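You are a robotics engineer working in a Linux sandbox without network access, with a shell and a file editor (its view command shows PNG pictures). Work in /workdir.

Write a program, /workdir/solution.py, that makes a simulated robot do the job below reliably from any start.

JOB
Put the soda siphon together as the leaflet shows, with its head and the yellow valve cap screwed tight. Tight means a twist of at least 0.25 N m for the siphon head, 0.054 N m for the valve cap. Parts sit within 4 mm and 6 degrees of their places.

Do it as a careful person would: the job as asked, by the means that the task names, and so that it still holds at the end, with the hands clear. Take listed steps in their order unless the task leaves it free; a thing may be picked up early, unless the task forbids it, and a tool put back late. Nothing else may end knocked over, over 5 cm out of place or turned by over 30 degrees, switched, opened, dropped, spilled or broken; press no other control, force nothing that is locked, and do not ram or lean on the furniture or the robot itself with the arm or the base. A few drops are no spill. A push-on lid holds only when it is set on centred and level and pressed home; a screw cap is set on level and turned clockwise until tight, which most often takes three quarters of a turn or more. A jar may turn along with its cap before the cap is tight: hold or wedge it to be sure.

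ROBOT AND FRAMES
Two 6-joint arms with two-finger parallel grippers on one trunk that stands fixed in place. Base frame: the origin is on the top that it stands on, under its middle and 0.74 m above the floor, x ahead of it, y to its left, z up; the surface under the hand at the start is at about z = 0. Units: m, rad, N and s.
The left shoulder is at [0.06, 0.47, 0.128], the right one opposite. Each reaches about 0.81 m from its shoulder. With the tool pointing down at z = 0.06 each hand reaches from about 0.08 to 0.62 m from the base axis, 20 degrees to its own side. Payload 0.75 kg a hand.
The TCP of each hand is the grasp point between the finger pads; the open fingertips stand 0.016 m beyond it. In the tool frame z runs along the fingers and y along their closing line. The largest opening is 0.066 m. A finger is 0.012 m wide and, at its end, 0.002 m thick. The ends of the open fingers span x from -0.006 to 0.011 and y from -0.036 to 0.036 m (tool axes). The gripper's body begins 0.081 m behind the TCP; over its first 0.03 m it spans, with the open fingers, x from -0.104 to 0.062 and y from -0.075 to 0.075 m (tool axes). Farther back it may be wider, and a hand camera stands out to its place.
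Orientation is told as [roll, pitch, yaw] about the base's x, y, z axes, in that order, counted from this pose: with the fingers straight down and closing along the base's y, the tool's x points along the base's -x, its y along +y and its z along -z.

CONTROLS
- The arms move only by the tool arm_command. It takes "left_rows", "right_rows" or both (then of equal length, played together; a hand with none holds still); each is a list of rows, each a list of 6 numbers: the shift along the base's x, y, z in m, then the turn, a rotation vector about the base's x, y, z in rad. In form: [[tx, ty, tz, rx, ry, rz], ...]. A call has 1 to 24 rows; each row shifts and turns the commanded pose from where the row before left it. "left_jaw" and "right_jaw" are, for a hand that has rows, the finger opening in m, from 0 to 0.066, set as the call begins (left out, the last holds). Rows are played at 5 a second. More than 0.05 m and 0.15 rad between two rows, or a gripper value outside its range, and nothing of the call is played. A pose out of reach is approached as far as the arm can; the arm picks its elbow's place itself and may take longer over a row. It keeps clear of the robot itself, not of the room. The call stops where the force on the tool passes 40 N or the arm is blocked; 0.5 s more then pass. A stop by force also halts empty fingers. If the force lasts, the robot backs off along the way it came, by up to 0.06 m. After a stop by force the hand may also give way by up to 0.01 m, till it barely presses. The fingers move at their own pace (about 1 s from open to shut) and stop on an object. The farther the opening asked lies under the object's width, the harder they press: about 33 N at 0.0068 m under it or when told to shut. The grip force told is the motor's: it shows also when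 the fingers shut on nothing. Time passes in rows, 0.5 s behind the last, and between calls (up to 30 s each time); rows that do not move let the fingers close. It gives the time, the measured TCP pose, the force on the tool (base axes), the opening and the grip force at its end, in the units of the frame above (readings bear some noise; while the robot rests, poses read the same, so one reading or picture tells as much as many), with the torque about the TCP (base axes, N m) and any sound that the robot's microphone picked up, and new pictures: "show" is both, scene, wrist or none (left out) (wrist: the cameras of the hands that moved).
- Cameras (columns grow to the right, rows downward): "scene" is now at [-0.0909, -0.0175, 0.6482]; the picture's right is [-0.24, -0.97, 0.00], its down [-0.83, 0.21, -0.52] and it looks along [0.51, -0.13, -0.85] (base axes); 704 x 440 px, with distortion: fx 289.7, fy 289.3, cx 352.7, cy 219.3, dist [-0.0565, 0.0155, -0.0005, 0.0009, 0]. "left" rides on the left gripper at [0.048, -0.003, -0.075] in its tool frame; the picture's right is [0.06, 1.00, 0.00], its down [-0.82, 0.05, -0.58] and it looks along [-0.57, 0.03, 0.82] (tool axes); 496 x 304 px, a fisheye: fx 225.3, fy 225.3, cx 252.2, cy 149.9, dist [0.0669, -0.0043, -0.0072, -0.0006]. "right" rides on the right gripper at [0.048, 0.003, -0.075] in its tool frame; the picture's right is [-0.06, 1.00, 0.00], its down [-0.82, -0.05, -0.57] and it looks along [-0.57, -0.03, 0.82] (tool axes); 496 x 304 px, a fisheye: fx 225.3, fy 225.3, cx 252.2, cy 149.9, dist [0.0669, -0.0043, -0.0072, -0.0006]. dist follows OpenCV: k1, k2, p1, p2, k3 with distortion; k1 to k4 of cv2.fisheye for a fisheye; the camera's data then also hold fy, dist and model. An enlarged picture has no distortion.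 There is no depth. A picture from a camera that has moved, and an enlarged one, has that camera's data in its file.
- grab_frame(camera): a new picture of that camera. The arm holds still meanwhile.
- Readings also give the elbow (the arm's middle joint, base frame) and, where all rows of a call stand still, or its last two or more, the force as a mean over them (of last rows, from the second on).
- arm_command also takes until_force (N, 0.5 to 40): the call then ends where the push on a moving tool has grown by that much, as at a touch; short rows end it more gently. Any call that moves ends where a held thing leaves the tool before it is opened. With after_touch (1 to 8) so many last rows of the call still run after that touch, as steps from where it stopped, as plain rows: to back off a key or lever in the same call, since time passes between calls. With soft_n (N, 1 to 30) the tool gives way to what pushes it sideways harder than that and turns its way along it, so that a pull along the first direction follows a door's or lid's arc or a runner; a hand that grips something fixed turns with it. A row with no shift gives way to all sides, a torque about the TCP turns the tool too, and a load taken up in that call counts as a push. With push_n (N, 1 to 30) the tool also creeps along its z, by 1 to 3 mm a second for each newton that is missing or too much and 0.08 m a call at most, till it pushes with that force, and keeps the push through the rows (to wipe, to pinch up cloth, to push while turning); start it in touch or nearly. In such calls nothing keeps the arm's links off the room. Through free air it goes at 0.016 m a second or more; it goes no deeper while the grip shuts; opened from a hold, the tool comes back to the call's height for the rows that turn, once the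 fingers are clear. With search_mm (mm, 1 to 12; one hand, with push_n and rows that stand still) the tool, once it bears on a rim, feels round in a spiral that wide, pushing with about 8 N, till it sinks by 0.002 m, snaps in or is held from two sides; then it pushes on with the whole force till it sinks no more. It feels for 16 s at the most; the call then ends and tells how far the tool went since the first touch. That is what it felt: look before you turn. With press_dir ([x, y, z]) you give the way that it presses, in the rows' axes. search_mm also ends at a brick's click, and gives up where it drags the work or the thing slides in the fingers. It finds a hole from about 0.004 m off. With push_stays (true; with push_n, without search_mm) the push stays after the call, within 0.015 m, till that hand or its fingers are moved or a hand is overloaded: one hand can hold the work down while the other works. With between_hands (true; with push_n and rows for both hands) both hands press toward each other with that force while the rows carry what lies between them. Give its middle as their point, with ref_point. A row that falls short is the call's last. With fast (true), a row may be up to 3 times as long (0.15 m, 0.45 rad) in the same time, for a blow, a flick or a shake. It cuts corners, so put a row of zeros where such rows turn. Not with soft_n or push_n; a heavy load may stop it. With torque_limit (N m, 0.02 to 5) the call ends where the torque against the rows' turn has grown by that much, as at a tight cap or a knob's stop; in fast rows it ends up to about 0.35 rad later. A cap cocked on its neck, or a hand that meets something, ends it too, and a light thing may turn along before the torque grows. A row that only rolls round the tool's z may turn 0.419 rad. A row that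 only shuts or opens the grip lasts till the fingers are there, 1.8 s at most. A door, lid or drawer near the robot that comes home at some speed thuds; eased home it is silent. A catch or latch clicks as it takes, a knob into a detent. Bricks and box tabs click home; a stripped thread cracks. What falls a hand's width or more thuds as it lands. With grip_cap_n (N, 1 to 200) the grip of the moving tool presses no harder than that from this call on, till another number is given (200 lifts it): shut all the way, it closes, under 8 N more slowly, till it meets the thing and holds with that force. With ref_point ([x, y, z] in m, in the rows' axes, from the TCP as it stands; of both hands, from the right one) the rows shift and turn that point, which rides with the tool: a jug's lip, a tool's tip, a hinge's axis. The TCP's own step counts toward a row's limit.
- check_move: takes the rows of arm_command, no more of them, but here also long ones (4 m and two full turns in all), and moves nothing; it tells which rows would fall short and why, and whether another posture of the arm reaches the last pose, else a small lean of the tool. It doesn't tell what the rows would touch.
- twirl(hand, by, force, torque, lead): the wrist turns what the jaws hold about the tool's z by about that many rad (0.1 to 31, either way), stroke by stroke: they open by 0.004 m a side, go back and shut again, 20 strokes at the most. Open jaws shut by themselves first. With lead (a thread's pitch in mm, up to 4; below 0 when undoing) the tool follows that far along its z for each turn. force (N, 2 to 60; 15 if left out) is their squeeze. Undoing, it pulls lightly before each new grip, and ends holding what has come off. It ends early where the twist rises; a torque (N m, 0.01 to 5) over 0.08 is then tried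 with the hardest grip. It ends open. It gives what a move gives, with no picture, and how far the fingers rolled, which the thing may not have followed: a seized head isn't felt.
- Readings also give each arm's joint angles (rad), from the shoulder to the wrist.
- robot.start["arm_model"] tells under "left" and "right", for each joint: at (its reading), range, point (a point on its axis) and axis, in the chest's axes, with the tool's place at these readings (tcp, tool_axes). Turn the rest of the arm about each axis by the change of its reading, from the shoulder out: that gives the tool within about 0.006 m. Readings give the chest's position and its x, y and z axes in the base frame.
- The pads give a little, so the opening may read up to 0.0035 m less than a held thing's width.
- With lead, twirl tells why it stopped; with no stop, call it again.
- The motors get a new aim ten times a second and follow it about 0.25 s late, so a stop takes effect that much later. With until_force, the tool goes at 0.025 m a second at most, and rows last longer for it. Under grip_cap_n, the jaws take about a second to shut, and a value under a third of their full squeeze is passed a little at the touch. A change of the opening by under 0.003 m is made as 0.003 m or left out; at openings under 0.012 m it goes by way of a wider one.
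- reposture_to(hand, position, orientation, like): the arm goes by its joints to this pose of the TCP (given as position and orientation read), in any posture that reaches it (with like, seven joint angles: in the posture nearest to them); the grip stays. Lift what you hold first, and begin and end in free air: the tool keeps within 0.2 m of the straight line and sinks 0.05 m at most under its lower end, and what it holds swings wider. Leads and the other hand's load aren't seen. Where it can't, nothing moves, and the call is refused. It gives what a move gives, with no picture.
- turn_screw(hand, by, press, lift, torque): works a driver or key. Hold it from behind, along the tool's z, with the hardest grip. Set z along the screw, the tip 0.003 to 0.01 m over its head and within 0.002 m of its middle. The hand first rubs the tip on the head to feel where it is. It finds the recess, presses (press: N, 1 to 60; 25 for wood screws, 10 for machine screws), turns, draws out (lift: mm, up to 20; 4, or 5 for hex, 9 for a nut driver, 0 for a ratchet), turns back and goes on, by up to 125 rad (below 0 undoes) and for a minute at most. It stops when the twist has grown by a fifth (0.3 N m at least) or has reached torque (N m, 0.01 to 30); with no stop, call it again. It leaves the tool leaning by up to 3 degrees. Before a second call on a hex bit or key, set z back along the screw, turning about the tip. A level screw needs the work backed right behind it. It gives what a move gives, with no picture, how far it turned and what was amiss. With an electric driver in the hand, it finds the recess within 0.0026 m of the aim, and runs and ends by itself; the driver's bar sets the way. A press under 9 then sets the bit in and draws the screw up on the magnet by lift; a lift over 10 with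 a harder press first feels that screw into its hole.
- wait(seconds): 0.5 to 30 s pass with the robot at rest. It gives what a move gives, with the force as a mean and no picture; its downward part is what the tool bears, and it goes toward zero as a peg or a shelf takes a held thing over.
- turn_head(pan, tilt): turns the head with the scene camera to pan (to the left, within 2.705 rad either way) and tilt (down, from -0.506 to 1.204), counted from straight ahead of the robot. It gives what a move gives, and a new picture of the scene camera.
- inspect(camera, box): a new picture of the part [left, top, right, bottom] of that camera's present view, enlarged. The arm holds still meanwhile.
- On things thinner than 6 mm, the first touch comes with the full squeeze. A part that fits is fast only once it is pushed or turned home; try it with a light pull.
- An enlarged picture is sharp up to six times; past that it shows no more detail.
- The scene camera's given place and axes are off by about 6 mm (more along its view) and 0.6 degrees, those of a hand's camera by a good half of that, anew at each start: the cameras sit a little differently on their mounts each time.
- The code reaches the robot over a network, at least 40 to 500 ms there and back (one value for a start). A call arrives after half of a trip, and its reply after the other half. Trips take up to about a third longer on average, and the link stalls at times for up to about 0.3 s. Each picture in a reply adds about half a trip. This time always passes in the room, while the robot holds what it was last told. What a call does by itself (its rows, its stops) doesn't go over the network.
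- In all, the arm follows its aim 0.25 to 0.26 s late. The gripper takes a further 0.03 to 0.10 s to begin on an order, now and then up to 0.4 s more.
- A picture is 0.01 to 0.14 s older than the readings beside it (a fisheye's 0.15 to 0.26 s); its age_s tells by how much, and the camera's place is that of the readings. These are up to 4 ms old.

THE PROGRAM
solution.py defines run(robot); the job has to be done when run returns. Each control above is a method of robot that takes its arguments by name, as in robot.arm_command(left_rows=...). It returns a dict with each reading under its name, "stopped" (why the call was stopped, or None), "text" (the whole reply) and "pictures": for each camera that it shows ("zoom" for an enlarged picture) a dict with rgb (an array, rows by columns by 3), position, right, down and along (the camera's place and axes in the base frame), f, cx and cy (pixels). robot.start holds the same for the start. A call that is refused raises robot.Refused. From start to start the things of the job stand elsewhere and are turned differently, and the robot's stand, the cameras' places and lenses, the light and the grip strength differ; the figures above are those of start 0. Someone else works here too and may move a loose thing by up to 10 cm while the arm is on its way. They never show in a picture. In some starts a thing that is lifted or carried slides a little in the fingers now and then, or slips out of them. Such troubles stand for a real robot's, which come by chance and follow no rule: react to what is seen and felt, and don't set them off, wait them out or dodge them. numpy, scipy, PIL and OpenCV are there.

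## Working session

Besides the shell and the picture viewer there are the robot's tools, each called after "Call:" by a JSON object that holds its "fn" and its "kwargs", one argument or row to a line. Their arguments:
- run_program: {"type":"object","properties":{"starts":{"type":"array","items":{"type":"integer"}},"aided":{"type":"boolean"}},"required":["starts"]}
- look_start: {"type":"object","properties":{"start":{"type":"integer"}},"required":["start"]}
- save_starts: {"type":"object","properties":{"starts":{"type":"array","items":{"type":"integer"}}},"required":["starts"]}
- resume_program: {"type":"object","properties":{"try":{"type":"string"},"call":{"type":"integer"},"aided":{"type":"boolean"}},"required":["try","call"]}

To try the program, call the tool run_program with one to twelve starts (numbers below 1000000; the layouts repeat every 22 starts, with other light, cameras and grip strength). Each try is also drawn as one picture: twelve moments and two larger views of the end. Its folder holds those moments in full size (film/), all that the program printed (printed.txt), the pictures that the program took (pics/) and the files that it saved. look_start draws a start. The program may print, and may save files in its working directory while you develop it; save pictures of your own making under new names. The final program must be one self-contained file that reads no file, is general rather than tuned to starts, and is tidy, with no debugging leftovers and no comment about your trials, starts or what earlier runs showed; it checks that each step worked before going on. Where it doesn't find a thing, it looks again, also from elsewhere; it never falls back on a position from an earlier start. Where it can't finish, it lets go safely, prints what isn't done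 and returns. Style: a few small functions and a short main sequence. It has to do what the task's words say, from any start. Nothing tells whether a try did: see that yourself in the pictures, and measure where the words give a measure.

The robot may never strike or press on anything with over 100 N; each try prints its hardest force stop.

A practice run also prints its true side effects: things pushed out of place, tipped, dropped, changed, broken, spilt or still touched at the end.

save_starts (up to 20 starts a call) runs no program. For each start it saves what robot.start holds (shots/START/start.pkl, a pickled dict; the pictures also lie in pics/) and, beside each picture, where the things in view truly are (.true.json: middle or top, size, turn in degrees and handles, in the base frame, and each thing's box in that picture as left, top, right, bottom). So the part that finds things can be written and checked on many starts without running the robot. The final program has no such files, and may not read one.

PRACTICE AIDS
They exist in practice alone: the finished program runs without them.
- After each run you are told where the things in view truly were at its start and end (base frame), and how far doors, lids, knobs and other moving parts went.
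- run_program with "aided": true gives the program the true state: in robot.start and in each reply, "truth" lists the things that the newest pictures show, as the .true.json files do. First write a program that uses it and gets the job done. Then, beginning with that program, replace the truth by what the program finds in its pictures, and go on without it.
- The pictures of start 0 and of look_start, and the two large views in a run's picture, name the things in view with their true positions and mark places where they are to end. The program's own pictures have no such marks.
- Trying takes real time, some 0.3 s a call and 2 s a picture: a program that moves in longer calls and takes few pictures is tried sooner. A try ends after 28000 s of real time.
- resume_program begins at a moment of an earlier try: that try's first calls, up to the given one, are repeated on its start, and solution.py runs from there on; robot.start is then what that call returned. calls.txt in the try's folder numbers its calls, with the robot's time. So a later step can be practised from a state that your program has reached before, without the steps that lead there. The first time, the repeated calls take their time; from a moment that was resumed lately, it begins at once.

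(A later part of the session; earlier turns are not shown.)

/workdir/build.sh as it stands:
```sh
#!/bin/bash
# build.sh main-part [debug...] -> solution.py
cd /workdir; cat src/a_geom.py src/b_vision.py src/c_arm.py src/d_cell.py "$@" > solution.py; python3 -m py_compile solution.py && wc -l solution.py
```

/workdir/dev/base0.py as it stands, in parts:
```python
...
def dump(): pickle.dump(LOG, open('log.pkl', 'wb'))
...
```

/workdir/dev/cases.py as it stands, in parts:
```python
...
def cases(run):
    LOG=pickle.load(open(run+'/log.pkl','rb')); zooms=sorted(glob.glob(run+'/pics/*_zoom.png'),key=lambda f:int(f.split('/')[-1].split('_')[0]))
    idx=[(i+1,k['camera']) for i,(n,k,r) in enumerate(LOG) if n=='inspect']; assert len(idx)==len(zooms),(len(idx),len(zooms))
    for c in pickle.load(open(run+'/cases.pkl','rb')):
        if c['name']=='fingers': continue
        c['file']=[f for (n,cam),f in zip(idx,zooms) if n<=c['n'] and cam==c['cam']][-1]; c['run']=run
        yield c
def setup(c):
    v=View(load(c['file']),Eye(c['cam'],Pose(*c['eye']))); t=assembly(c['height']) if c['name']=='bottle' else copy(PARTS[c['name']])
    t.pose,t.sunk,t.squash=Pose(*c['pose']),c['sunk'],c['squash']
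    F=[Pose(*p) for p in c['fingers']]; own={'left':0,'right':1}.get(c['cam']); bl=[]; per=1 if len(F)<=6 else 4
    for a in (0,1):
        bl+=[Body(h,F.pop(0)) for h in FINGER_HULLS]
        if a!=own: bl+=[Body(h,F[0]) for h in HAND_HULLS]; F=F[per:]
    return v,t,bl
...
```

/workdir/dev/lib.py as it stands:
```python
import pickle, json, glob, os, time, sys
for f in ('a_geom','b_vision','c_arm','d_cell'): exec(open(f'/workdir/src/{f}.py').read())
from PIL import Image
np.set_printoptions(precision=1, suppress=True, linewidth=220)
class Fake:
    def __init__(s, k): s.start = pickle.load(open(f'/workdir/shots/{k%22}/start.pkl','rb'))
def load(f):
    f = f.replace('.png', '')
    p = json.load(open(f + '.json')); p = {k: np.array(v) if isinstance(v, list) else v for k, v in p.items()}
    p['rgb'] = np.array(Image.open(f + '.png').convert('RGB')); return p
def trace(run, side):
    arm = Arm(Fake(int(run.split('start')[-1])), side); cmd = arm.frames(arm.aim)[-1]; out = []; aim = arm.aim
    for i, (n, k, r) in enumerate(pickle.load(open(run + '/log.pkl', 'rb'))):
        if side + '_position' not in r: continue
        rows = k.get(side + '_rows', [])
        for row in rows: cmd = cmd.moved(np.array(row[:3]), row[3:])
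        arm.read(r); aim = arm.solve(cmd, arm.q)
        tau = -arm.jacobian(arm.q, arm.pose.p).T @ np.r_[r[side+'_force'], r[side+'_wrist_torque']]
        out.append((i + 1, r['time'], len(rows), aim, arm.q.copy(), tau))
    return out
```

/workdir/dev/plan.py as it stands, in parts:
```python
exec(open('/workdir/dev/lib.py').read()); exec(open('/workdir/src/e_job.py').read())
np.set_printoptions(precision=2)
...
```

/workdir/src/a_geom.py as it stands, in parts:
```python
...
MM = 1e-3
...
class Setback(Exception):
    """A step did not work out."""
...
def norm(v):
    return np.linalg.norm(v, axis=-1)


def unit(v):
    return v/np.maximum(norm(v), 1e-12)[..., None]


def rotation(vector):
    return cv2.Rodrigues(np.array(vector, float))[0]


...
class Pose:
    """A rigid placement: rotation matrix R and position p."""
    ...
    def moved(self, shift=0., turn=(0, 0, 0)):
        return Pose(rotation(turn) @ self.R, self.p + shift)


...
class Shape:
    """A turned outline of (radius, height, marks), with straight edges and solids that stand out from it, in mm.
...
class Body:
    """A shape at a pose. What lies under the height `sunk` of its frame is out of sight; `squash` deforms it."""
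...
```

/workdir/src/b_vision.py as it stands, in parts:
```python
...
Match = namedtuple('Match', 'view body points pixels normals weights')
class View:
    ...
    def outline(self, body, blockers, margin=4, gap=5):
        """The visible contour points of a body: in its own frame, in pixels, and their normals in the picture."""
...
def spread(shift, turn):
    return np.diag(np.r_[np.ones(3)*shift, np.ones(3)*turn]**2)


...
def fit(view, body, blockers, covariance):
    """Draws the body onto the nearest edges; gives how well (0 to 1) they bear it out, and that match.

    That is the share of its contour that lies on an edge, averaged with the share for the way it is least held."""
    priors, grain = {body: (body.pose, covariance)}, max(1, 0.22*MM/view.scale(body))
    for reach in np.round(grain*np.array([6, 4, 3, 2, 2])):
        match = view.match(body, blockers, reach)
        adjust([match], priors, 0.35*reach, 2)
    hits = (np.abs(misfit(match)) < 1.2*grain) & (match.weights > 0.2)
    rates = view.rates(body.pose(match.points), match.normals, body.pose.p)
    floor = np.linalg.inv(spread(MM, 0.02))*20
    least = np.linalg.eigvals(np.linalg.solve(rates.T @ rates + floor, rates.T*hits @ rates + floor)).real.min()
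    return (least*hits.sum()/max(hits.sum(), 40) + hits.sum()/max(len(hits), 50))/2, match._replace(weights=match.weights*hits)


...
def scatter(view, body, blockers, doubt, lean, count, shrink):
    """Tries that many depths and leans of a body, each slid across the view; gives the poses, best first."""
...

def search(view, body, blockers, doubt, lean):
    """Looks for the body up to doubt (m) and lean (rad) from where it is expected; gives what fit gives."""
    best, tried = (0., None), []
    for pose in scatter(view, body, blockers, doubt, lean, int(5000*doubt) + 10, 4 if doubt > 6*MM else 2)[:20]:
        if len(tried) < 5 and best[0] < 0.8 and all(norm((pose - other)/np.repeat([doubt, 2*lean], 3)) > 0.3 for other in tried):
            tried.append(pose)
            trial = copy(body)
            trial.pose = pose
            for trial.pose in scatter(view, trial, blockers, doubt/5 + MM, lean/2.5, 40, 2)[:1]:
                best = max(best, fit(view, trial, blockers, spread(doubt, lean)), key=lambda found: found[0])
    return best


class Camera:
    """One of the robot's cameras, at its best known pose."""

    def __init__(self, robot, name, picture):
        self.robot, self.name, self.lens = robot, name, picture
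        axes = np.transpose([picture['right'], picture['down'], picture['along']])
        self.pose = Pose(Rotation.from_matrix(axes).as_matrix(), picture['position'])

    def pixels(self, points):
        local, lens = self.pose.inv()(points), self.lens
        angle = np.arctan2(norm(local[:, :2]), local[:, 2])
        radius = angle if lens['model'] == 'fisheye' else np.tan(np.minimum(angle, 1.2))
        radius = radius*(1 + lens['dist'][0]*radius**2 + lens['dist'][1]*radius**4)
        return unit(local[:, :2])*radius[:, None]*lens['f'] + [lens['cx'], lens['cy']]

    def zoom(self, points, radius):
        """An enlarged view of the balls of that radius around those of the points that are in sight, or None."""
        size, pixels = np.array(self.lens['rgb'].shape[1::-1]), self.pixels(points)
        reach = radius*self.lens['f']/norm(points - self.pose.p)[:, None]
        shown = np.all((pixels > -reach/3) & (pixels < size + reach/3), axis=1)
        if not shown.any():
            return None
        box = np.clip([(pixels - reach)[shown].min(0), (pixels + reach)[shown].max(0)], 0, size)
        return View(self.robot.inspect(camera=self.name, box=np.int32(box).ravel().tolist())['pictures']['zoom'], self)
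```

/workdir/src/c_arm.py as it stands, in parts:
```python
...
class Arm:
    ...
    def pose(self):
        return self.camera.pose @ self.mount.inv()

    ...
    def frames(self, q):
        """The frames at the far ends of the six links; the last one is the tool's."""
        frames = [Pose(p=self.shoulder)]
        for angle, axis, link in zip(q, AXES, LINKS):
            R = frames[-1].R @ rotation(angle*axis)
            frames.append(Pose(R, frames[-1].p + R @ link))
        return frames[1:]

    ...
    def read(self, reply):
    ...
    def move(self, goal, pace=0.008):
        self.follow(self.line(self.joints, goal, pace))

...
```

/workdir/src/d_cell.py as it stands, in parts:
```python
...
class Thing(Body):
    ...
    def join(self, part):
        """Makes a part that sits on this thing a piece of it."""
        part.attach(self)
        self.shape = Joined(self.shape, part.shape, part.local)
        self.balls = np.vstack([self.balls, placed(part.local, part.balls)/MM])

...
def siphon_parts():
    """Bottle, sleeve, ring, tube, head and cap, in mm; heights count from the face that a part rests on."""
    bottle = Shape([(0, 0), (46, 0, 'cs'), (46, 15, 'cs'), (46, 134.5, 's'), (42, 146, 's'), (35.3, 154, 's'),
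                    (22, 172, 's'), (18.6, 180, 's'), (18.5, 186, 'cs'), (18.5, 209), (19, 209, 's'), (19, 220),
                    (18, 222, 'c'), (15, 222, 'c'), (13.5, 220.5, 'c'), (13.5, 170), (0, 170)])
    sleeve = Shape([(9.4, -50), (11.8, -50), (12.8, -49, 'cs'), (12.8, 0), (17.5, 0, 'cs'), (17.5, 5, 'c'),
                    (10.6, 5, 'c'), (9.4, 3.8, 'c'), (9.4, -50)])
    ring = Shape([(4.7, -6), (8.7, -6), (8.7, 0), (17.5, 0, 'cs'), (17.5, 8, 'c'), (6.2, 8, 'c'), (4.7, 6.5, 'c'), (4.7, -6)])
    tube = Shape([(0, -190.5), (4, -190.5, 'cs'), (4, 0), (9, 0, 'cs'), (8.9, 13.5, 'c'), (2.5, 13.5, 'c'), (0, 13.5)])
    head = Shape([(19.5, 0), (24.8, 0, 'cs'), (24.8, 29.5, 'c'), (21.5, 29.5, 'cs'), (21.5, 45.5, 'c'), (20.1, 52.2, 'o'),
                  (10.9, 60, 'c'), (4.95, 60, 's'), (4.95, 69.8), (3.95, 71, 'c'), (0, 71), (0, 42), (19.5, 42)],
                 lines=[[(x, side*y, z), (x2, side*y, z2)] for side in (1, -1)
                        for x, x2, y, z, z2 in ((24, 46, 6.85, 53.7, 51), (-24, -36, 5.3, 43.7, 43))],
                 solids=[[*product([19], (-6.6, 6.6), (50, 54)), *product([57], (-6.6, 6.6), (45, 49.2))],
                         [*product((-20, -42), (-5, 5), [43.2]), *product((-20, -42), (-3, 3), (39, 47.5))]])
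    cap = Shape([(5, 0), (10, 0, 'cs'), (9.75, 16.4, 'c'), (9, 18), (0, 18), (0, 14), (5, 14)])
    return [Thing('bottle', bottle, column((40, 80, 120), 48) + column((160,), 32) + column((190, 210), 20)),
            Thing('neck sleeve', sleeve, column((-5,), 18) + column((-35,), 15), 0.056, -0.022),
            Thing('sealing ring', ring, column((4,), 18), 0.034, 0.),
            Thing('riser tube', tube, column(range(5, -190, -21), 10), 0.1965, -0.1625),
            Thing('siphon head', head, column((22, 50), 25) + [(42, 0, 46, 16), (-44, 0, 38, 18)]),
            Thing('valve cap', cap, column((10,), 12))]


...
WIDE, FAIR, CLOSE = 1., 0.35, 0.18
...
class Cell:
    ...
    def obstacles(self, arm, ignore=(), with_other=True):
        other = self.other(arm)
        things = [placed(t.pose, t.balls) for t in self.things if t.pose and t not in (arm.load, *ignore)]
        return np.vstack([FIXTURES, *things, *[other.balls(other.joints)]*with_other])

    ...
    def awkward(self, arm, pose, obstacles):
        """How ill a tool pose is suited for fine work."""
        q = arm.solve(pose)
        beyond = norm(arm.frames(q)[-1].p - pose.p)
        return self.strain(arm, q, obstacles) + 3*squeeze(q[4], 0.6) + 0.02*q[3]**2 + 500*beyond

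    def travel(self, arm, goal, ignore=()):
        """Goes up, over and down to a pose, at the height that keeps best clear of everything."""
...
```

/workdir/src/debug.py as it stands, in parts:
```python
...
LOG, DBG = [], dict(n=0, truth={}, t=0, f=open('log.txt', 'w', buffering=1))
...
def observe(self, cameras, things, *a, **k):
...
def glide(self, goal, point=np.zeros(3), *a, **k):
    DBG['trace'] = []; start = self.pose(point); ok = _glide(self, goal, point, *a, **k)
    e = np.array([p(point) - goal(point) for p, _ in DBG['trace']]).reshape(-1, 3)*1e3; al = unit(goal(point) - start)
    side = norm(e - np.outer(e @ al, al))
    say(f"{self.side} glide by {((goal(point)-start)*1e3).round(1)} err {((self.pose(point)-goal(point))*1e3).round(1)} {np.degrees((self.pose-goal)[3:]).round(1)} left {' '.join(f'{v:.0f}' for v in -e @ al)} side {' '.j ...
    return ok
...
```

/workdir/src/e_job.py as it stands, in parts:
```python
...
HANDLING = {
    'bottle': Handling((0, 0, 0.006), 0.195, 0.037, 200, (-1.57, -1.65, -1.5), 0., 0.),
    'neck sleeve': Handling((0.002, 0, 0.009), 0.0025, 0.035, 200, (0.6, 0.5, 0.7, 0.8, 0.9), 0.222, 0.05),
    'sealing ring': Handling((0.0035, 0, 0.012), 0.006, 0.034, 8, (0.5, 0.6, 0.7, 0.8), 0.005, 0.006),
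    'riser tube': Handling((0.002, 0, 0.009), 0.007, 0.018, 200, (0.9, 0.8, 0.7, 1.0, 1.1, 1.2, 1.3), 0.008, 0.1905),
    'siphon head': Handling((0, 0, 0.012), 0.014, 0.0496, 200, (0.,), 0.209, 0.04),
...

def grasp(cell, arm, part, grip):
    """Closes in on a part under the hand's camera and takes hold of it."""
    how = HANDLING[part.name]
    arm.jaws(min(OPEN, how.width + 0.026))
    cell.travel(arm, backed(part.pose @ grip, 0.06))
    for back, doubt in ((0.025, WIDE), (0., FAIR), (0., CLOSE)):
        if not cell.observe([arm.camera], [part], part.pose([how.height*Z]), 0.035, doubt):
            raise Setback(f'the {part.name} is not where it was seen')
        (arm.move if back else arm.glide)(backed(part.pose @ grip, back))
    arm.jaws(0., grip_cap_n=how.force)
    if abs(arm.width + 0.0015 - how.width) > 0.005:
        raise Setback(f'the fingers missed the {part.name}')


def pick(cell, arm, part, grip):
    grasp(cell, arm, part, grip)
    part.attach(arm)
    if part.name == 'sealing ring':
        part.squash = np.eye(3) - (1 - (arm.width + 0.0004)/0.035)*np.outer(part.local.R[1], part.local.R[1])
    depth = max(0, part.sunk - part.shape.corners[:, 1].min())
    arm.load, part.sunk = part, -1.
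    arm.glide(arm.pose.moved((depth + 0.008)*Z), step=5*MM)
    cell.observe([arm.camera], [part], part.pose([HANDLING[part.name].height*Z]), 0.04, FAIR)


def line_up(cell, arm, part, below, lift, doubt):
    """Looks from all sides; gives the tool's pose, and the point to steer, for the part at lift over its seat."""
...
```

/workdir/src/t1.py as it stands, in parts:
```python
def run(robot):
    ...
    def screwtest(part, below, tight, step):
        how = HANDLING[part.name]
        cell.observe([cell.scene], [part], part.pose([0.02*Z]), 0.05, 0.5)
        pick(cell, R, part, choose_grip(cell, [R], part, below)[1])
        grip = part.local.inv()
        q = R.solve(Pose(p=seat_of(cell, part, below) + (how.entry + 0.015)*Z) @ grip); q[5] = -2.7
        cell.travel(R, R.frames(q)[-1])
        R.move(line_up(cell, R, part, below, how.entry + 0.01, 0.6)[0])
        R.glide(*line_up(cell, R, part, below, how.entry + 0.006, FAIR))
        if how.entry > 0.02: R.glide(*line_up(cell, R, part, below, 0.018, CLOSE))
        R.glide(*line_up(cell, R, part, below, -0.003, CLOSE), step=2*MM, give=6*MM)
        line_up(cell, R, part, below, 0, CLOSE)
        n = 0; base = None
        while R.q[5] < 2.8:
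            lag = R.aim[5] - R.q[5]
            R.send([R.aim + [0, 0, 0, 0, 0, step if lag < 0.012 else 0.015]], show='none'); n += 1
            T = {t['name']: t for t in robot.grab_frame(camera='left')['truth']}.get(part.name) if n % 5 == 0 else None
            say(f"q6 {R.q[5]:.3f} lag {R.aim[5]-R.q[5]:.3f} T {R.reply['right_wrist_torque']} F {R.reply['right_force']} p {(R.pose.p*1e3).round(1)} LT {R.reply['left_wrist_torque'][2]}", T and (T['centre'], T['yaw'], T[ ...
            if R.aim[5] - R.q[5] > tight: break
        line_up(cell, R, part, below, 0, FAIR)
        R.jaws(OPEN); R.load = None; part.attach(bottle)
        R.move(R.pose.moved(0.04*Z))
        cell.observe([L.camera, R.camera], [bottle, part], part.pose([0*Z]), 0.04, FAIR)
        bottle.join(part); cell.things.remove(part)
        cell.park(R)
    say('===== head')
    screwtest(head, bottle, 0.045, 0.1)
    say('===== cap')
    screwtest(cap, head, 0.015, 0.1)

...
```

View /workdir/v/m.png

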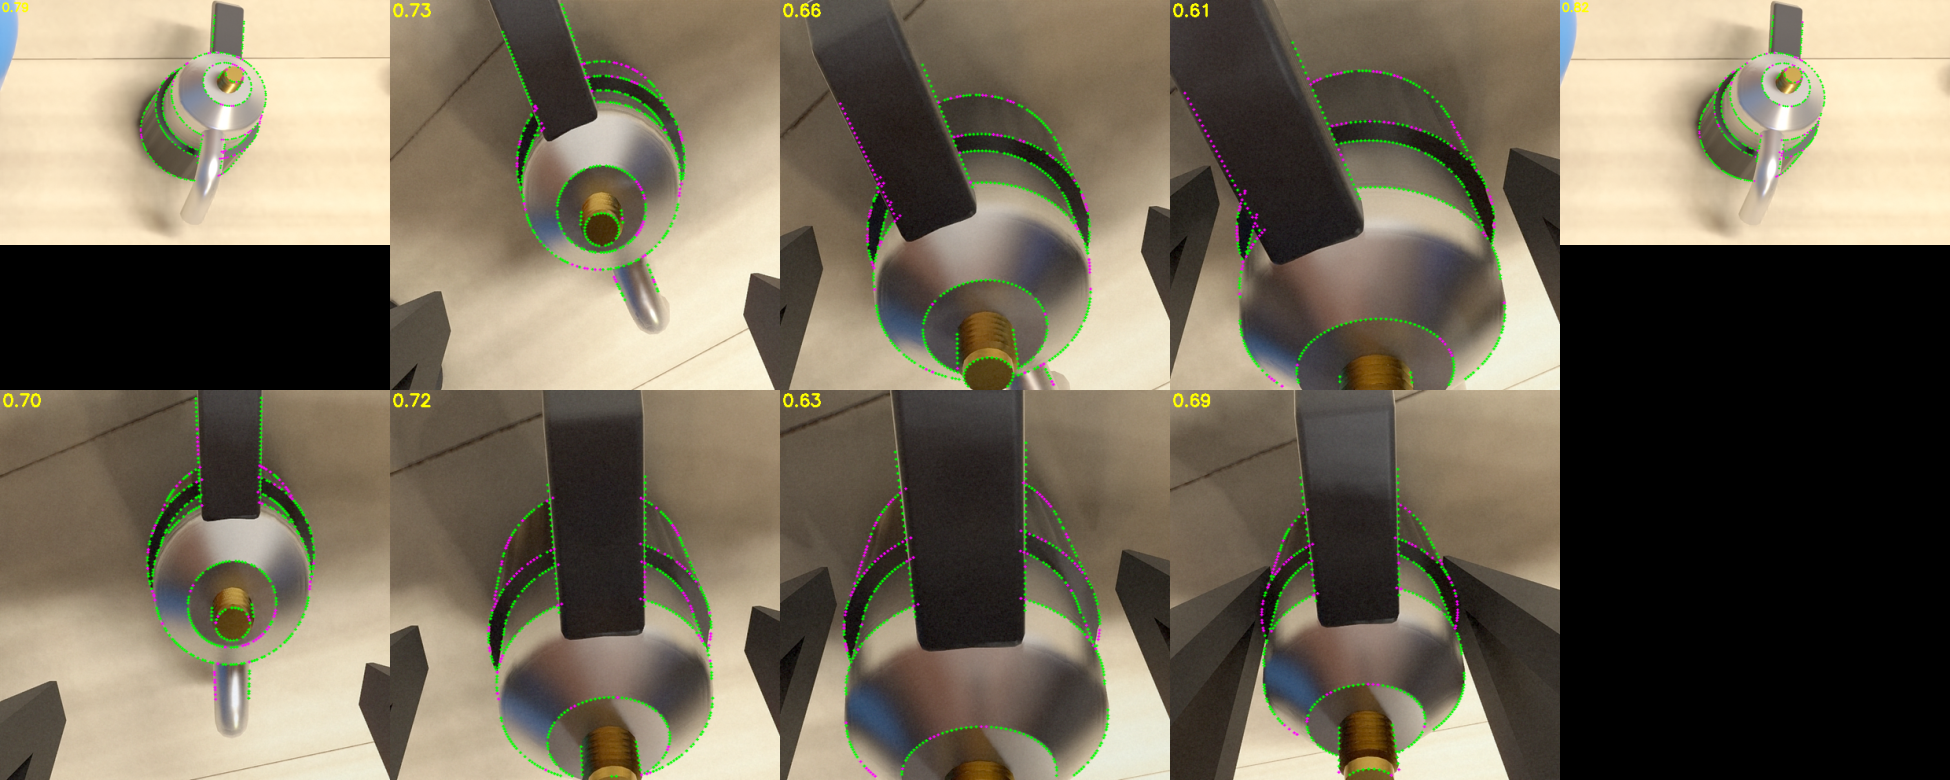

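```bash
cd /workdir; python3 - <<'E'
f='src/d_cell.py'; s=open(f).read(); i=s.index("    head = Shape("); j=s.index("    cap = Shape(")
open(f,'w').write(s[:i]+'''    head = Shape([(19.5, 0), (24.8, 0, 'cs'), (24.8, 29.2, 'c'), (21.5, 29.2, 'cs'), (21.5, 45, 'c'), (20.1, 52, 'o'),
                  (10.9, 60, 'c'), (4.9, 60, 's'), (4.9, 69.8), (3.9, 71, 'c'), (0, 71), (0, 42), (19.5, 42)],
                 lines=[[(x, side*y, z), (x2, side*y, z2)] for side in (1, -1)
                        for x, x2, y, z, z2 in ((22, 40, 6.9, 52.5, 49.5), (-24, -34, 5.3, 45, 44))],
                 solids=[[*product([19], (-6.6, 6.6), (48, 52.6)), *product([57], (-6.6, 6.6), (42, 46.2))],
                         [*product((-20, -42), (-4.9, 4.9), [44]), *product((-20, -42), (-3, 3), (40, 48))]])
'''+s[j:])
E
cat > dev/robust.py <<'E'
exec(open('/workdir/dev/cases.py').read())
import hashlib
rng=np.random.default_rng(0); GT=pickle.load(open('dev/gt.pkl','rb')) if os.path.exists('dev/gt.pkl') else {}
def pert(v,t,pose,d,l):
    t=copy(t); t.pose=pose; pts=v.outline(t,[])[0]; c=pose(pts.mean(0))
    u=lambda: unit(rng.normal(size=3))*rng.uniform(.3,.9)
    t.pose=Pose(rotation(u()*l),c+u()*d)@pose.moved(-c); return t
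def err(v,t,a,b,bl):
    t=copy(t); t.pose=a; p=v.outline(t,bl)[0]; z=np.array([[0,0,p[:,2].min()],[0,0,p[:,2].max()]]); return norm(a(z)-b(z)).max()*1e3
def truth(c,v,t,bl):
    key=c['file'],c['name']
    if key not in GT:
        best=search(v,t,bl,.025,.12)
        for i in range(6):
            if not best[1]: break
            best=max(best,search(v,pert(v,t,best[1].body.pose,.01,.08),bl,.012,.08),key=lambda f:f[0])
        GT[key]=best[0],best[1] and (best[1].body.pose.R,best[1].body.pose.p); pickle.dump(GT,open('dev/gt.pkl','wb'))
    return GT[key][0],GT[key][1] and Pose(*GT[key][1])
if __name__=='__main__':
  run,a,b=sys.argv[1],int(sys.argv[2]),int(sys.argv[3]); N=int(os.environ.get('N',6))
  for c in cases(run):
    if not a<=c['n']<=b or (len(sys.argv)>4 and sys.argv[4] not in c['name']): continue
    v,t,bl=setup(c); h,p=truth(c,v,t,bl)
    if h<.5: continue
    o=f"{c['n']} {c['cam'][0]} {c['name'][-6:]} {h:.2f}"; t0=time.time()
    for d in (1,.35):
        R=[search(v,pert(v,t,p,.025*d,.03+.06*d),bl,.025*d,.03+.06*d) for i in range(N)]
        E=[(s,err(v,t,p,m.body.pose,bl) if m else 99) for s,m in R]
        o+=f" | ok {sum(e<1.5 for s,e in E)} min {min([s for s,e in E if e<1.5] or [0]):.2f} "+' '.join(f'({s:.2f} {e:.0f})' for s,e in E if e>=1.5)
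    print(o,'%.1fs'%((time.time()-t0)/2/N),flush=True)
E
python3 dev/robust.py runs/014_start3 0 110
```

```text
21 s bottle 0.86 | ok 6 min 0.85  | ok 6 min 0.86  0.1s
30 l bottle 0.87 | ok 6 min 0.86  | ok 6 min 0.86  0.1s
33 l bottle 0.90 | ok 5 min 0.90 (0.51 2) | ok 6 min 0.90  0.2s
50 l bottle 0.92 | ok 4 min 0.91 (0.49 3) (0.54 2) | ok 6 min 0.92  0.2s
60 s n head 0.81 | ok 6 min 0.81  | ok 6 min 0.81  0.1s
67 r n head 0.73 | ok 5 min 0.72 (0.42 9) | ok 6 min 0.72  0.4s
70 r n head 0.72 | ok 6 min 0.38  | ok 6 min 0.67  0.4s
81 r n head 0.67 | ok 5 min 0.54 (0.32 2) | ok 6 min 0.60  0.4s
98 r n head 0.73 | ok 6 min 0.37  | ok 6 min 0.72  0.3s
105 r n head 0.63 | ok 5 min 0.63 (0.20 2) | ok 6 min 0.34  0.3s
105 l bottle 0.78 | ok 4 min 0.77 (0.59 2) (0.30 10) | ok 5 min 0.78 (0.60 2) 0.3s
105 l n head 0.82 | ok 0 min 0.00 (0.78 29) (0.82 21) (0.77 29) (0.78 24) (0.80 21) (0.79 17) | ok 3 min 0.81 (0.78 6) (0.80 12) (0.79 2) 0.1s
105 s bottle 0.77 | ok 6 min 0.75  | ok 6 min 0.75  0.2s
105 s n head 0.83 | ok 1 min 0.81 (0.80 6) (0.79 6) (0.80 6) (0.70 14) (0.80 2) | ok 4 min 0.81 (0.80 3) (0.75 4) 0.2s
110 r n head 0.69 | ok 5 min 0.57 (0.12 35) | ok 6 min 0.59  0.3s
110 l bottle 0.82 | ok 6 min 0.82  | ok 6 min 0.81  0.1s
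110 l n head 1.00 | ok 0 min 0.00 (0.67 11) (0.82 9) (0.60 20) (0.81 9) (0.82 9) (0.67 11) | ok 0 min 0.00 (0.82 9) (0.82 9) (0.27 12) (1.00 5) (0.81 9) (0.82 9) 0.1s
110 s bottle 0.89 | ok 6 min 0.87  | ok 6 min 0.87  0.1s
110 s n head 0.51 | ok 2 min 0.48 (0.48 6) (0.49 10) (0.50 3) (0.51 3) | ok 4 min 0.50 (0.51 4) (0.50 5) 0.3s
```

```bash
cd /workdir; python3 - <<'E'
f='src/b_vision.py'; s=open(f).read()
i=s.index("def search("); j=s.index("class Camera")
s=s[:i]+'''def polish(view, body, blockers, pose, doubt, lean):
    """Fits a copy of the body from the best of some poses close around that one."""
    trial = copy(body)
    trial.pose = pose
    for trial.pose in scatter(view, trial, blockers, doubt/5 + MM, lean/2.5, 40, 2)[:1]:
        return fit(view, trial, blockers, spread(doubt, lean))
    return 0., None


def search(view, body, blockers, doubt, lean):
    """Looks for the body up to doubt (m) and lean (rad) from where it is expected; gives what fit gives.

    The wider the search, the more of the contour has to show for full marks."""
    best, tried = (0., None), []
    for pose in scatter(view, body, blockers, doubt, lean, int(8000*doubt) + 10, 4 if doubt > 6*MM else 2)[:30]:
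        if len(tried) < 6 and best[0] < 0.8 and all(norm((pose - other)/np.repeat([doubt, 2*lean], 3)) > 0.3 for other in tried):
            tried.append(pose)
            score, found = -1., (0., Match(view, Body(None, pose), *[None]*4))
            while found[1] and score + 0.03 < found[0] < 0.8:
                score, found = found[0], polish(view, body, blockers, found[1].body.pose, doubt, lean)
                best = max(best, found, key=lambda entry: entry[0])
    return best[0]*min(np.count_nonzero(best[1].weights)/(30 + 3000*doubt), 1) if best[1] else 0., best[1]


'''+s[j:]
s=s.replace("return (least*hits.sum()/max(hits.sum(), 40) + hits.sum()/max(len(hits), 50))/2,","return (least + hits.sum()/max(len(hits), 1))/2*min(hits.sum()/30, 1),")
open(f,'w').write(s)
E
python3 dev/robust.py runs/014_start3 0 110
```

```text
21 s bottle 0.86 | ok 6 min 0.86  | ok 6 min 0.86  0.1s
30 l bottle 0.87 | ok 6 min 0.86  | ok 6 min 0.86  0.1s
33 l bottle 0.90 | ok 6 min 0.90  | ok 6 min 0.89  0.2s
50 l bottle 0.92 | ok 6 min 0.92  | ok 6 min 0.91  0.2s
60 s n head 0.81 | ok 6 min 0.81  | ok 6 min 0.81  0.1s
67 r n head 0.73 | ok 6 min 0.73  | ok 6 min 0.73  1.1s
70 r n head 0.72 | ok 5 min 0.68 (0.43 2) | ok 6 min 0.68  1.2s
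81 r n head 0.67 | ok 5 min 0.51 (0.19 15) | ok 6 min 0.60  1.0s
98 r n head 0.73 | ok 6 min 0.46  | ok 6 min 0.72  0.9s
105 r n head 0.63 | ok 6 min 0.63  | ok 6 min 0.63  0.9s
105 l bottle 0.78 | ok 6 min 0.78  | ok 6 min 0.78  0.7s
105 l n head 0.82 | ok 1 min 0.52 (0.51 24) (0.52 12) (0.53 12) (0.51 24) (0.48 6) | ok 6 min 0.81  0.3s
105 s bottle 0.77 | ok 6 min 0.75  | ok 6 min 0.76  0.6s
105 s n head 0.83 | ok 2 min 0.78 (0.78 3) (0.81 2) (0.79 3) (0.71 12) | ok 1 min 0.82 (0.82 2) (0.79 7) (0.80 2) (0.81 3) (0.81 2) 0.3s
110 r n head 0.69 | ok 6 min 0.41  | ok 6 min 0.67  1.0s
110 l bottle 0.82 | ok 6 min 0.82  | ok 6 min 0.81  0.1s
110 l n head 1.00 | ok 0 min 0.00 (0.51 23) (0.78 9) (0.78 9) (0.78 9) (0.78 9) (0.78 9) | ok 0 min 0.00 (0.80 15) (1.00 4) (0.82 9) (0.82 9) (1.00 5) (0.80 16) 0.2s
110 s bottle 0.89 | ok 6 min 0.87  | ok 6 min 0.86  0.1s
110 s n head 0.51 | ok 4 min 0.50 (0.50 4) (0.50 2) | ok 2 min 0.50 (0.51 6) (0.50 4) (0.51 5) (0.50 3) 0.6s
```

```bash
cd /workdir; python3 - <<'E'
def sub(f, a, b):
    s=open(f).read(); assert s.count(a)==1, (f,a,s.count(a)); open(f,'w').write(s.replace(a,b))
sub('src/e_job.py',"cell.observe([arm.camera], [part], part.pose([how.height*Z]), 0.035, doubt):","look_at(cell, arm, part, doubt):")
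sub('src/e_job.py',"    cell.observe([arm.camera], [part], part.pose([HANDLING[part.name].height*Z]), 0.04, FAIR)\n","    look_at(cell, arm, part, FAIR)\n")
sub('src/e_job.py',"def grasp(",'''def look_at(cell, arm, part, doubt):
    heights = HANDLING[part.name].height, part.shape.height - 0.015
    return cell.observe([arm.camera], [part], part.pose(np.outer(heights, Z)), 0.033, doubt)


def grasp(''')
sub('src/t1.py','''        cell.travel(R, R.frames(q)[-1])
        R.move(line_up(cell, R, part, below, how.entry + 0.01, 0.6)[0])
        R.glide(*line_up(cell, R, part, below, how.entry + 0.006, FAIR))
''','''        over = R.frames(q)[-1]
        if part is head:
            ob = cell.obstacles(R)
            cell.travel(R, min([over @ Pose(p=[-0.02, y, 0]) for y in (-0.07, 0.07)], key=lambda p: cell.awkward(R, p, ob) + norm(p.p - R.shoulder)))
            look_at(cell, R, bottle, WIDE); look_at(cell, R, part, FAIR)
            R.move(over)
        else:
            cell.travel(R, over)
            look_at(cell, R, bottle, WIDE)
        R.glide(*line_up(cell, R, part, below, how.entry + 0.005, FAIR))
''')
sub('src/t1.py','''        n = 0; base = None
''','''        n = 0
        T = DBG['truth']; e = np.subtract(T[part.name]['centre'], T['siphon bottle']['centre'])[:2]
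        if norm(e) > 0.008: raise Setback('off %s' % e)
''')
sub('src/t1.py',"step if lag < 0.012 else 0.015","step if lag < 0.02 else 0.015")
sub('src/t1.py',"screwtest(head, bottle, 0.045, 0.1)","screwtest(head, bottle, 0.05, 0.1)")
sub('src/t1.py',"screwtest(cap, head, 0.015, 0.1)","screwtest(cap, head, 0.022, 0.1)")
E
./build.sh src/e_job.py src/t1.py src/debug.py
```

```text
1007 solution.py
```

Call:
{"fn": "run_program", "kwargs": {
  "starts": [3],
  "aided": true
}}

```text
start 3: the program ran to its end; ended at 506 s after 354 calls; force stops 0; side effects: siphon bottle is still touched; picture: runs/015_start3/film.png
truly, at the start (base frame, m): siphon bottle middle [0.163, -0.055, 0.111], turned -79.0 degrees; neck sleeve middle [0.212, 0.254, 0.034], turned -98.0 degrees; sealing ring middle [0.202, 0.185, 0.035], turned -98.0 degrees; riser tube middle [0.192, 0.116, 0.108], turned -98.0 degrees; siphon head middle [0.164, -0.209, 0.036], turned -104.0 degrees; valve cap middle [0.19, -0.327, 0.009], turned -119.0 degrees; leaflet middle [0.378, -0.386, 0.133], turned -99.0 degrees; drying block middle [0.202, 0.185, 0.017], turned -98.0 degrees
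truly, at the end (base frame, m): siphon bottle middle [0.164, -0.055, 0.111], turned -77.0 degrees; neck sleeve middle [0.212, 0.254, 0.034], turned -98.0 degrees; sealing ring middle [0.202, 0.185, 0.035], turned -98.0 degrees; riser tube middle [0.192, 0.116, 0.108], turned -98.0 degrees; siphon head middle [0.164, -0.056, 0.248], turned 2.0 degrees; valve cap middle [0.164, -0.054, 0.285], turned -21.0 degrees; drying block middle [0.202, 0.185, 0.017], turned -98.0 degrees; leaflet middle [0.378, -0.386, 0.133], turned -99.0 degrees
```

```bash
cd /workdir; R=$(ls -d runs/*|tail -1); sed -n '/===== head/,$p' $R/log.txt | grep -v "jaws 0.066" | cut -c1-270 | awk '/q6/{n++; if(n>3 && $0 !~ /\(\[/) next} {print}'
```

```text
[ 49   101s] ===== head
[ 51   102s]   see s.head 0.81/377 d3.6 r0.5  | head rel [   4.  -152.2   35.5] tilt [-0.  -0.1] true [   1. -154.   36.] 0 y-104.0
[ 56   123s] right move by [ -54.  240. -233.] to [ 165. -210.   98.] err [ 0.8 -1.5  2.4] [-0.2  0.5 -0.2] q [ 1.18 -0.16  2.19  0.01  1.12 -1.73] w 0.066
[ 58   124s]   see r.head 0.79/321 d18.9 r0.5  | head rel [   6.5 -152.3   35.5] tilt [-0.  0.] true [   1. -154.   36.] 0 y-104.0 off[ 0.5 -0.6  0.3  3.1 -2.3 -0. ]
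[ 59   129s] right move by [ 10.  -9. -46.] to [ 168. -210.   56.] err [ 1.1 -1.1 -1.5] [-0.  -0.1  0.1] q [ 1.17 -0.06  2.27 -0.06  0.98 -1.72] w 0.066
[ 61   130s]   see r.head 0.78/346 d0.6 r0.4  | head rel [   6.9 -151.9   35.5] tilt [-0.  0.] true [   1. -154.   36.] 0 y-104.0 off[ 0.5 -0.5  0.4  3.1 -2.5 -0. ]
[ 73   142s] right glide by [ -0.7   1.1 -28. ] err [ 0.  -0.1  0.2] [ 0.2  0.1 -0.1] left 25 22 17 13 9 6 2 2 -1 -2 -0 0 side 0.0 1.3 0.5 1.2 0.6 0.6 0.9 0.8 1.2 0.8 0.5 0.1 F [-0.3, -1.7, -2.4] w 0.066
[ 75   143s]   see r.head 0.73/332 d0.4 r0.4  | head rel [   6.7 -152.2   35.5] tilt [0. 0.] true [   1. -154.   36.] 0 y-104.0 off[ 0.5 -0.5  0.4  3.  -2.5 -0. ]
[ 75   143s] right glide by [-0.4 -0.3 -0.2] err [0.4 0.3 0.2] [ 0.1 -0.1  0.3] left  side  F [-1.3, -1.9, -1.4] w 0.066
[ 76   147s] right jaws 0.0 {'grip_cap_n': 200} -> 0.0496 20.0
[ 80   150s] right glide by [0. 0. 8.] err [-0.1  1.4  0.8] [ 1.  -0.5 -0.1] left 3 2 -1 -1 side 1.0 1.1 0.4 1.4 F [0.9, 1.2, -1.3] w 0.0496
[ 82   152s]   see r.head 0.79/307 d0.9 r0.4  | head rel [   7.  -150.4   44.4] tilt [ 0.8 -0.5] true [   1. -152.   45.] 1 y-104.0 off[ 0.5 -0.5  0.4  3.  -2.5 -0. ]
[ 85   167s] right move by [ 35.  91. 255.] to [ 203. -117.  290.] err [-1.7  0.9 -0.1] [-0.1  0.2 -0.2] q [ 1.18  0.1   1.24 -0.05  1.84 -2.84] w 0.0496
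[ 87   168s]   see r.bottle 0.86/286 d5.5 r0.2  | bottle rel [  0.    0.1 111. ] tilt [-0.  0.] true [  0.   0. 111.] 0 y-79.0 off[ 0.5 -1.   0.9  2.8 -2.2 -0.4]
[ 89   170s]   see r.head 0.69/298 d0.1 r0.4  | head rel [ 39.2 -63.6 300.3] tilt [-0.3 -0.1] true [ 37. -66. 300.] 0 y-40.0 off[ 0.5 -1.   0.9  2.8 -2.2 -0.5]
[ 90   176s] right move by [-39.  62.  -1.] to [162. -58. 290.] err [ 1.   0.5 -0.5] [-0.5  0.1  0.4] q [ 1.32  0.29  0.98 -0.05  1.91 -2.7 ] w 0.0496
[ 94   177s]   see r.bottle 0.00/None d-1.0, r.head 0.62/350 d0.1 r0.5, l.bottle 0.89/284 d1.4 r0.5, l.head 0.63/67 d7.3 r0.6, s.bottle 0.83/175 d1.8 r0.6, s.head 0.80/154 d4.4 r0.9  | head rel [  0.2  -1.5 297.9] tilt [-0.1 -0.4] true [ -1.  -3. 297.] 0 y-40.0 off[ 0.9
[ 98   185s] right glide by [-0.3  1.2 -8.4] err [-0.4 -0.9  1.1] [-0.3  0.1 -0.2] left 3 1 0 1 side 1.5 0.7 0.5 0.9 F [-2.0, -4.6, -7.8] w 0.0496
[102   186s]   see r.bottle 0.00/None d-1.0, r.head 0.65/370 d0.1 r0.5, l.bottle 0.92/319 d0.0 r0.5, l.head 0.90/150 d1.1 r0.7, s.bottle 0.83/150 d1.4 r0.7, s.head 0.76/171 d2.6 r0.7  | head rel [ -0.1  -0.8 290.6] tilt [-0.2  0.3] true [ -1.  -2. 291.] 0 y-40.0 off[ 0.
[112   198s] right glide by [ -0.1   0.8 -28.1] err [ 0.  -0.2 -1.4] [-1.5  0.2 -0.2] left 24 19 15 13 11 7 3 1 -1 -1 side 2.0 0.5 0.8 1.7 1.0 0.9 0.7 0.9 0.1 0.3 F [1.6, 5.5, 1.6] w 0.0496
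[116   199s]   see r.bottle 0.00/None d-1.0, r.head 0.66/313 d0.1 r0.4, l.bottle 0.85/155 d0.3 r0.6, l.head 0.67/215 d0.6 r0.6, s.bottle 0.29/23 d3.8, s.head 0.80/166 d1.2 r0.6  | head rel [ -0.4   1.2 260.7] tilt [-1.5  0.3] true [ -1.   0. 261.] 1 y-40.0 off[ 0.6 -1.2
[124   211s] right glide by [  0.4  -0.4 -19.3] err [-0.   0.   8.5] [ 0.9 -0.4  0.1] left 17 14 12 9 9 8 8 8 side 1.4 0.4 0.1 0.3 0.4 0.4 0.3 0.2 F [-0.3, 0.1, 3.0] w 0.0497
[128   212s]   see r.bottle 0.00/None d-1.0, r.head 0.64/302 d0.5 r0.4, l.bottle 0.95/96 d0.6 r0.4, l.head 0.73/268 d1.3 r0.6, s.bottle 0.15/14 d5.1, s.head 0.69/151 d3.1 r1.3  | head rel [  0.4   0.  250.9] tilt [0.1 0.1] true [ -1.  -1. 251.] 0 y-40.0 off[ 0.6 -1.3  1
[129   218s] q6 -2.605 lag 0.002 T [-0.14, 0.0, 0.04] F [1.1, 4.0, 8.1] p [162.1 -54.9 241.7] LT -0.1 
[130   218s] q6 -2.506 lag 0.003 T [-0.1, 0.04, 0.07] F [1.5, 4.6, 9.1] p [162.2 -55.1 241.5] LT -0.03 
[131   219s] q6 -2.405 lag 0.003 T [-0.34, 0.07, 0.04] F [2.2, 9.3, 12.7] p [162.3 -55.2 241.5] LT -0.2 
[134   221s] q6 -2.204 lag 0.001 T [0.0, 0.03, 0.11] F [0.8, 2.2, 3.9] p [162.4 -55.8 241.4] LT 0.04 ([0.161, -0.056, 0.25], -68.0, 0)
[140   226s] q6 -1.706 lag 0.003 T [0.23, -0.05, 0.06] F [-1.8, -7.7, -4.9] p [162.6 -56.1 241.3] LT 0.07 ([0.161, -0.055, 0.25], -97.0, 0)
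[146   230s] q6 -1.209 lag 0.007 T [0.36, -0.17, 0.08] F [-1.6, -8.2, -7.3] p [162.5 -56.6 241.2] LT 0.01 ([0.162, -0.054, 0.25], -125.0, 0)
[152   235s] q6 -0.697 lag -0.006 T [0.31, -0.18, 0.1] F [-1.3, -11.3, -6.7] p [161.6 -56.7 241.2] LT 0.01 ([0.162, -0.053, 0.25], -154.0, 0)
[158   240s] q6 -0.204 lag 0.002 T [0.1, -0.25, 0.07] F [-2.1, -7.0, -4.4] p [161.5 -56.7 240.8] LT 0.03 ([0.163, -0.053, 0.249], 178.0, 0)
[164   245s] q6 0.291 lag 0.006 T [-0.23, -0.19, 0.06] F [-1.7, -3.5, -0.3] p [160.9 -56.4 240.8] LT -0.06 ([0.164, -0.053, 0.249], 149.0, 0)
[170   250s] q6 0.788 lag 0.009 T [-0.31, -0.11, 0.03] F [-0.6, -0.9, 3.6] p [160.3 -55.9 240.7] LT -0.03 ([0.165, -0.054, 0.249], 121.0, 0)
[176   255s] q6 1.290 lag 0.008 T [-0.22, -0.05, 0.03] F [-0.7, 0.9, 2.2] p [160.2 -55.1 240.1] LT 0.0 ([0.165, -0.055, 0.249], 92.0, 0)
[182   260s] q6 1.788 lag 0.009 T [0.05, -0.1, 0.06] F [0.6, 2.1, 3.6] p [160.4 -54.2 240.1] LT 0.04 ([0.165, -0.055, 0.248], 63.0, 0)
[188   264s] q6 2.286 lag 0.011 T [0.02, -0.16, 0.06] F [0.0, 0.9, 1.0] p [160.9 -53.7 239.8] LT 0.0 ([0.164, -0.056, 0.248], 35.0, 0)
[194   269s] q6 2.788 lag 0.009 T [-0.23, -0.08, 0.05] F [1.9, 6.6, 10.1] p [161.5 -53.7 239.4] LT -0.07 ([0.163, -0.056, 0.248], 6.0, 0)
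[199   271s]   see r.bottle 0.00/None d-1.0, r.head 0.60/269 d0.4 r0.5, l.bottle 0.88/87 d1.0 r0.5, l.head 0.61/215 d0.7 r0.5, s.bottle 0.44/29 d1.3, s.head 0.44/145 d2.0  | head rel [ -0.3   0.3 248. ] tilt [0.  0.4] true [  0.  -1. 248.] 0 y1.0 off[ 0.6 -1.2  1.5  3.2
[201   280s] right move by [ 0.  0. 40.] to [161. -54. 279.] err [-0.7 -1.2  2.6] [ 0.5  0.3 -0. ] q [ 1.31  0.27  1.03 -0.03  1.87  2.9 ] w 0.0656
[204   281s]   see l.bottle 0.92/79 d0.6 r0.2, l.head 0.69/232 d1.9 r0.5, r.bottle 0.19/64 d15.9, r.head 0.73/449 d1.9 r0.7  | head rel [  0.4   0.5 247.9] tilt [ 0.2 -0.1] true [  0.  -1. 248.] 0 y0.0 off[ 1.3 -0.3  0.2 -2.9  1.1 -1. ]
[209   310s] right move by [  58. -394.   49.] to [ 220. -450.  330.] err [ 0.2  1.  -2. ] [-0.2  0.4 -0.3] q [ 0.11 -0.5   1.69 -0.04  2.1   0.16] w 0.0656
[209   310s] ===== cap
[211   311s]   see s.cap 0.74/71 d5.4 r0.6  | cap rel [  27.2 -271.7    9. ] tilt [ 0. -0.] true [  27. -272.    9.] 0 y-119.0
[212   313s] right jaws 0.046 {} -> 0.0456 0.0
[216   331s] right move by [ -31.  122. -236.] to [ 189. -327.   92.] err [-0.  -0.9  1.1] [-0.2  0.6  0.1] q [ 0.82 -0.43  2.44 -0.04  1.18 -2.04] w 0.0456
[218   332s]   see r.cap 0.63/78 d6.8 r0.5  | cap rel [  27.3 -273.4    9. ] tilt [ 0. -0.] true [  27. -272.    9.] 0 y-119.0 off[ 0.6 -0.8  0.8  3.3 -1.7 -1.7]
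[219   335s] right move by [  2.  -1. -46.] to [ 190. -329.   50.] err [-0.4 -0.5 -1. ] [-0.1 -0.1 -0.3] q [ 0.82 -0.34  2.56 -0.06  0.95 -2.21] w 0.0456
[221   337s]   see r.cap 0.69/108 d0.7 r1.3  | cap rel [  30.4 -271.8    9. ] tilt [0.  0.1] true [  27. -272.    9.] 0 y-119.0 off[ 0.6 -1.3  0.7  2.8 -2.1 -1.7]
[235   350s] right glide by [  0.7   0.8 -31.2] err [-0.4 -0.1 -1.4] [-0.   0.1 -0. ] left 28 24 21 17 12 9 6 2 0 -1 -1 -1 -1 -1 side 1.4 0.7 1.6 1.8 1.4 0.3 0.6 0.5 0.7 1.4 1.5 1.1 0.4 0.5 F [0.7, 0.8, -3.0] w 0.0456
[237   351s]   see r.cap 0.85/109 d1.9 r1.1  | cap rel [  29.4 -271.5    9. ] tilt [-0.  0.] true [  27. -272.    9.] 0 y-119.0 off[ 0.6 -1.2  0.7  2.8 -2.2 -1.7]
[241   355s] right glide by [-0.5  0.3  1.9] err [0.2 0.5 0.9] [ 0.  -0.3 -0.3] left 0 -0 -0 -1 side 0.5 0.7 0.7 0.6 F [-1.6, 0.2, -0.7] w 0.0456
[242   358s] right jaws 0.0 {'grip_cap_n': 15} -> 0.0189 13.6
[246   361s] right glide by [0. 0. 8.] err [-0.1 -0.1  0.8] [ 0.1 -0.1  0. ] left 4 -0 -1 -1 side 0.4 0.7 0.2 0.1 F [0.8, 0.1, -1.8] w 0.0189
[248   362s]   see r.cap 0.67/83 d2.0 r0.4  | cap rel [  30.8 -271.1   19.6] tilt [0.  0.6] true [  27. -271.   18.] 0 y-119.0 off[ 0.6 -1.1  0.8  2.8 -2.2 -1.7]
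[252   385s] right move by [-30. 271. 288.] to [162. -55. 318.] err [0.7 0.3 2.8] [0.3 0.1 0.2] q [ 1.32  0.34  0.79 -0.06  2.03 -2.67] w 0.0189
[254   386s]   see r.bottle 0.79/240 d3.9 r0.4  | bottle rel [ -0.    0.1 111. ] tilt [-0. -0.] true [  0.   0. 111.] 0 y-79.0 off[ 0.5 -0.9  1.2  3.  -2.8 -1.7]
[257   389s]   see r.bottle 0.81/223 d0.4 r0.4, r.cap 0.80/68 d2.6 r0.5, s.bottle 0.83/334 d2.4 r0.5, s.cap 0.48/43 d1.4  | cap rel [  1.2   1.9 305.9] tilt [ 4.8 -5.4] true [  1.   1. 306.] 1 y-61.0 off[ 0.5 -1.1  1.3  3.  -2.8 -2.2]
[261   395s] right glide by [-2.5 -2.1 -8.7] err [ 0.4 -0.  -0.6] [ 0.9 -0.8  0.1] left 4 1 0 -0 side 1.3 0.8 0.4 0.6 F [3.2, 10.0, 7.0] w 0.0189
[264   396s]   see r.bottle 0.78/243 d0.7 r0.5, r.cap 0.64/66 d3.7 r0.5, s.bottle 0.83/302 d1.4 r0.5, s.cap 0.42/47 d4.5  | cap rel [ -0.6  -0.2 293.5] tilt [ 0.5 -3.7] true [  1.   0. 297.] 5 y-61.0 off[ 0.5 -1.1  1.4  3.  -2.8 -2.4]
[272   406s] right glide by [  0.6   1.7 -14.1] err [-0.9 -0.7  3.8] [-1.2  0.3  0.2] left 13 11 9 6 4 4 4 4 side 0.7 0.7 1.0 0.7 0.8 0.8 0.8 0.8 F [-2.9, -2.7, -0.1] w 0.0192
[275   408s]   see r.bottle 0.75/226 d1.1 r0.4, r.cap 0.36/60 d4.4, s.bottle 0.82/284 d1.8 r0.5, s.cap 0.77/46 d4.2 r0.5  | cap rel [  0.9   1.8 286.4] tilt [-0.1  4. ] true [  1.   0. 286.] 0 y-72.0 off[ 0.5 -1.1  1.5  2.9 -2.8 -2.7]
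[281   415s] q6 -2.186 lag 0.012 T [0.27, 0.01, 0.02] F [-4.6, -11.6, -11.8] p [166.  -52.8 298.1] LT 0.04 ([0.164, -0.054, 0.286], -98.0, 0)
[287   419s] q6 -1.690 lag 0.015 T [0.33, 0.0, 0.02] F [-3.7, -13.6, -9.8] p [166.4 -52.9 298.2] LT 0.22 ([0.165, -0.054, 0.286], -125.0, 1)
[293   424s] q6 -1.184 lag 0.009 T [0.24, -0.06, 0.06] F [-1.2, -3.9, -0.7] p [166.9 -53.  298.3] LT 0.15 ([0.165, -0.053, 0.286], -155.0, 1)
[299   428s] q6 -0.683 lag 0.009 T [0.1, -0.19, 0.05] F [-1.7, -4.1, -0.1] p [167.  -53.1 298.3] LT 0.07 ([0.166, -0.052, 0.286], 175.0, 1)
[305   433s] q6 -0.181 lag 0.006 T [0.08, -0.11, 0.03] F [-0.7, -1.7, 1.2] p [166.3 -53.  298.2] LT -0.1 ([0.167, -0.052, 0.286], 145.0, 1)
[311   438s] q6 0.317 lag 0.009 T [0.14, -0.11, -0.03] F [-3.9, -9.1, -8.0] p [165.8 -52.6 298.2] LT -0.13 ([0.167, -0.053, 0.286], 117.0, 1)
[317   442s] q6 0.817 lag 0.009 T [0.23, -0.03, -0.02] F [-5.1, -12.0, -11.5] p [165.5 -52.2 298.2] LT -0.04 ([0.167, -0.053, 0.286], 90.0, 1)
[323   447s] q6 1.316 lag 0.010 T [-0.08, 0.1, 0.06] F [0.5, 6.1, 9.9] p [165.8 -51.7 297.5] LT -0.01 ([0.167, -0.053, 0.286], 64.0, 1)
[329   452s] q6 1.811 lag 0.015 T [0.16, 0.02, 0.07] F [-0.6, -2.1, -2.9] p [165.4 -51.6 297.1] LT -0.03 ([0.166, -0.053, 0.286], 36.0, 1)
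[335   456s] q6 2.316 lag 0.010 T [0.19, -0.11, 0.06] F [-2.7, -3.3, -3.0] p [165.7 -51.4 296.8] LT -0.17 ([0.166, -0.053, 0.286], 7.0, 1)
[341   461s] q6 2.810 lag 0.016 T [0.26, -0.16, 0.03] F [-2.8, -2.4, -4.1] p [166.3 -51.4 297. ] LT -0.14 ([0.167, -0.053, 0.285], -22.0, 1)
[344   462s]   see r.bottle 0.76/184 d1.8 r0.5, r.cap 0.36/52 d4.1, s.bottle 0.80/294 d2.2 r0.5, s.cap 0.26/32 d7.6  | cap rel [  2.1   1.6 285. ] tilt [1.5 8.1] true [  2.   2. 285.] 1 y-22.0 off[ 0.5 -1.2  1.6  2.7 -3.  -2.5]
[346   473s] right move by [-1. -3. 37.] to [167. -55. 334.] err [10.3 53.7  6.9] [16.7 -3.2 -1.9] q [1.26 0.61 0.26 0.1  2.13 2.87] w 0.066
[348   474s]   see r.bottle 0.79/312 d1.0 r0.6, r.cap 0.54/54 d8.5 r0.6  | cap rel [  0.1  -4.  277. ] tilt [5.3 1.4] true [  0.   1. 285.] 0 y-21.0 off[ 1.3 -0.3  0.2 -2.9  1.1 -1. ]
[354   506s] right move by [  44. -451.  -13.] to [ 220. -450.  330.] err [ 2.6  3.5 -7.3] [-0.1 -0.3  0.2] q [ 0.12 -0.51  1.71 -0.04  2.08  0.18] w 0.066
```

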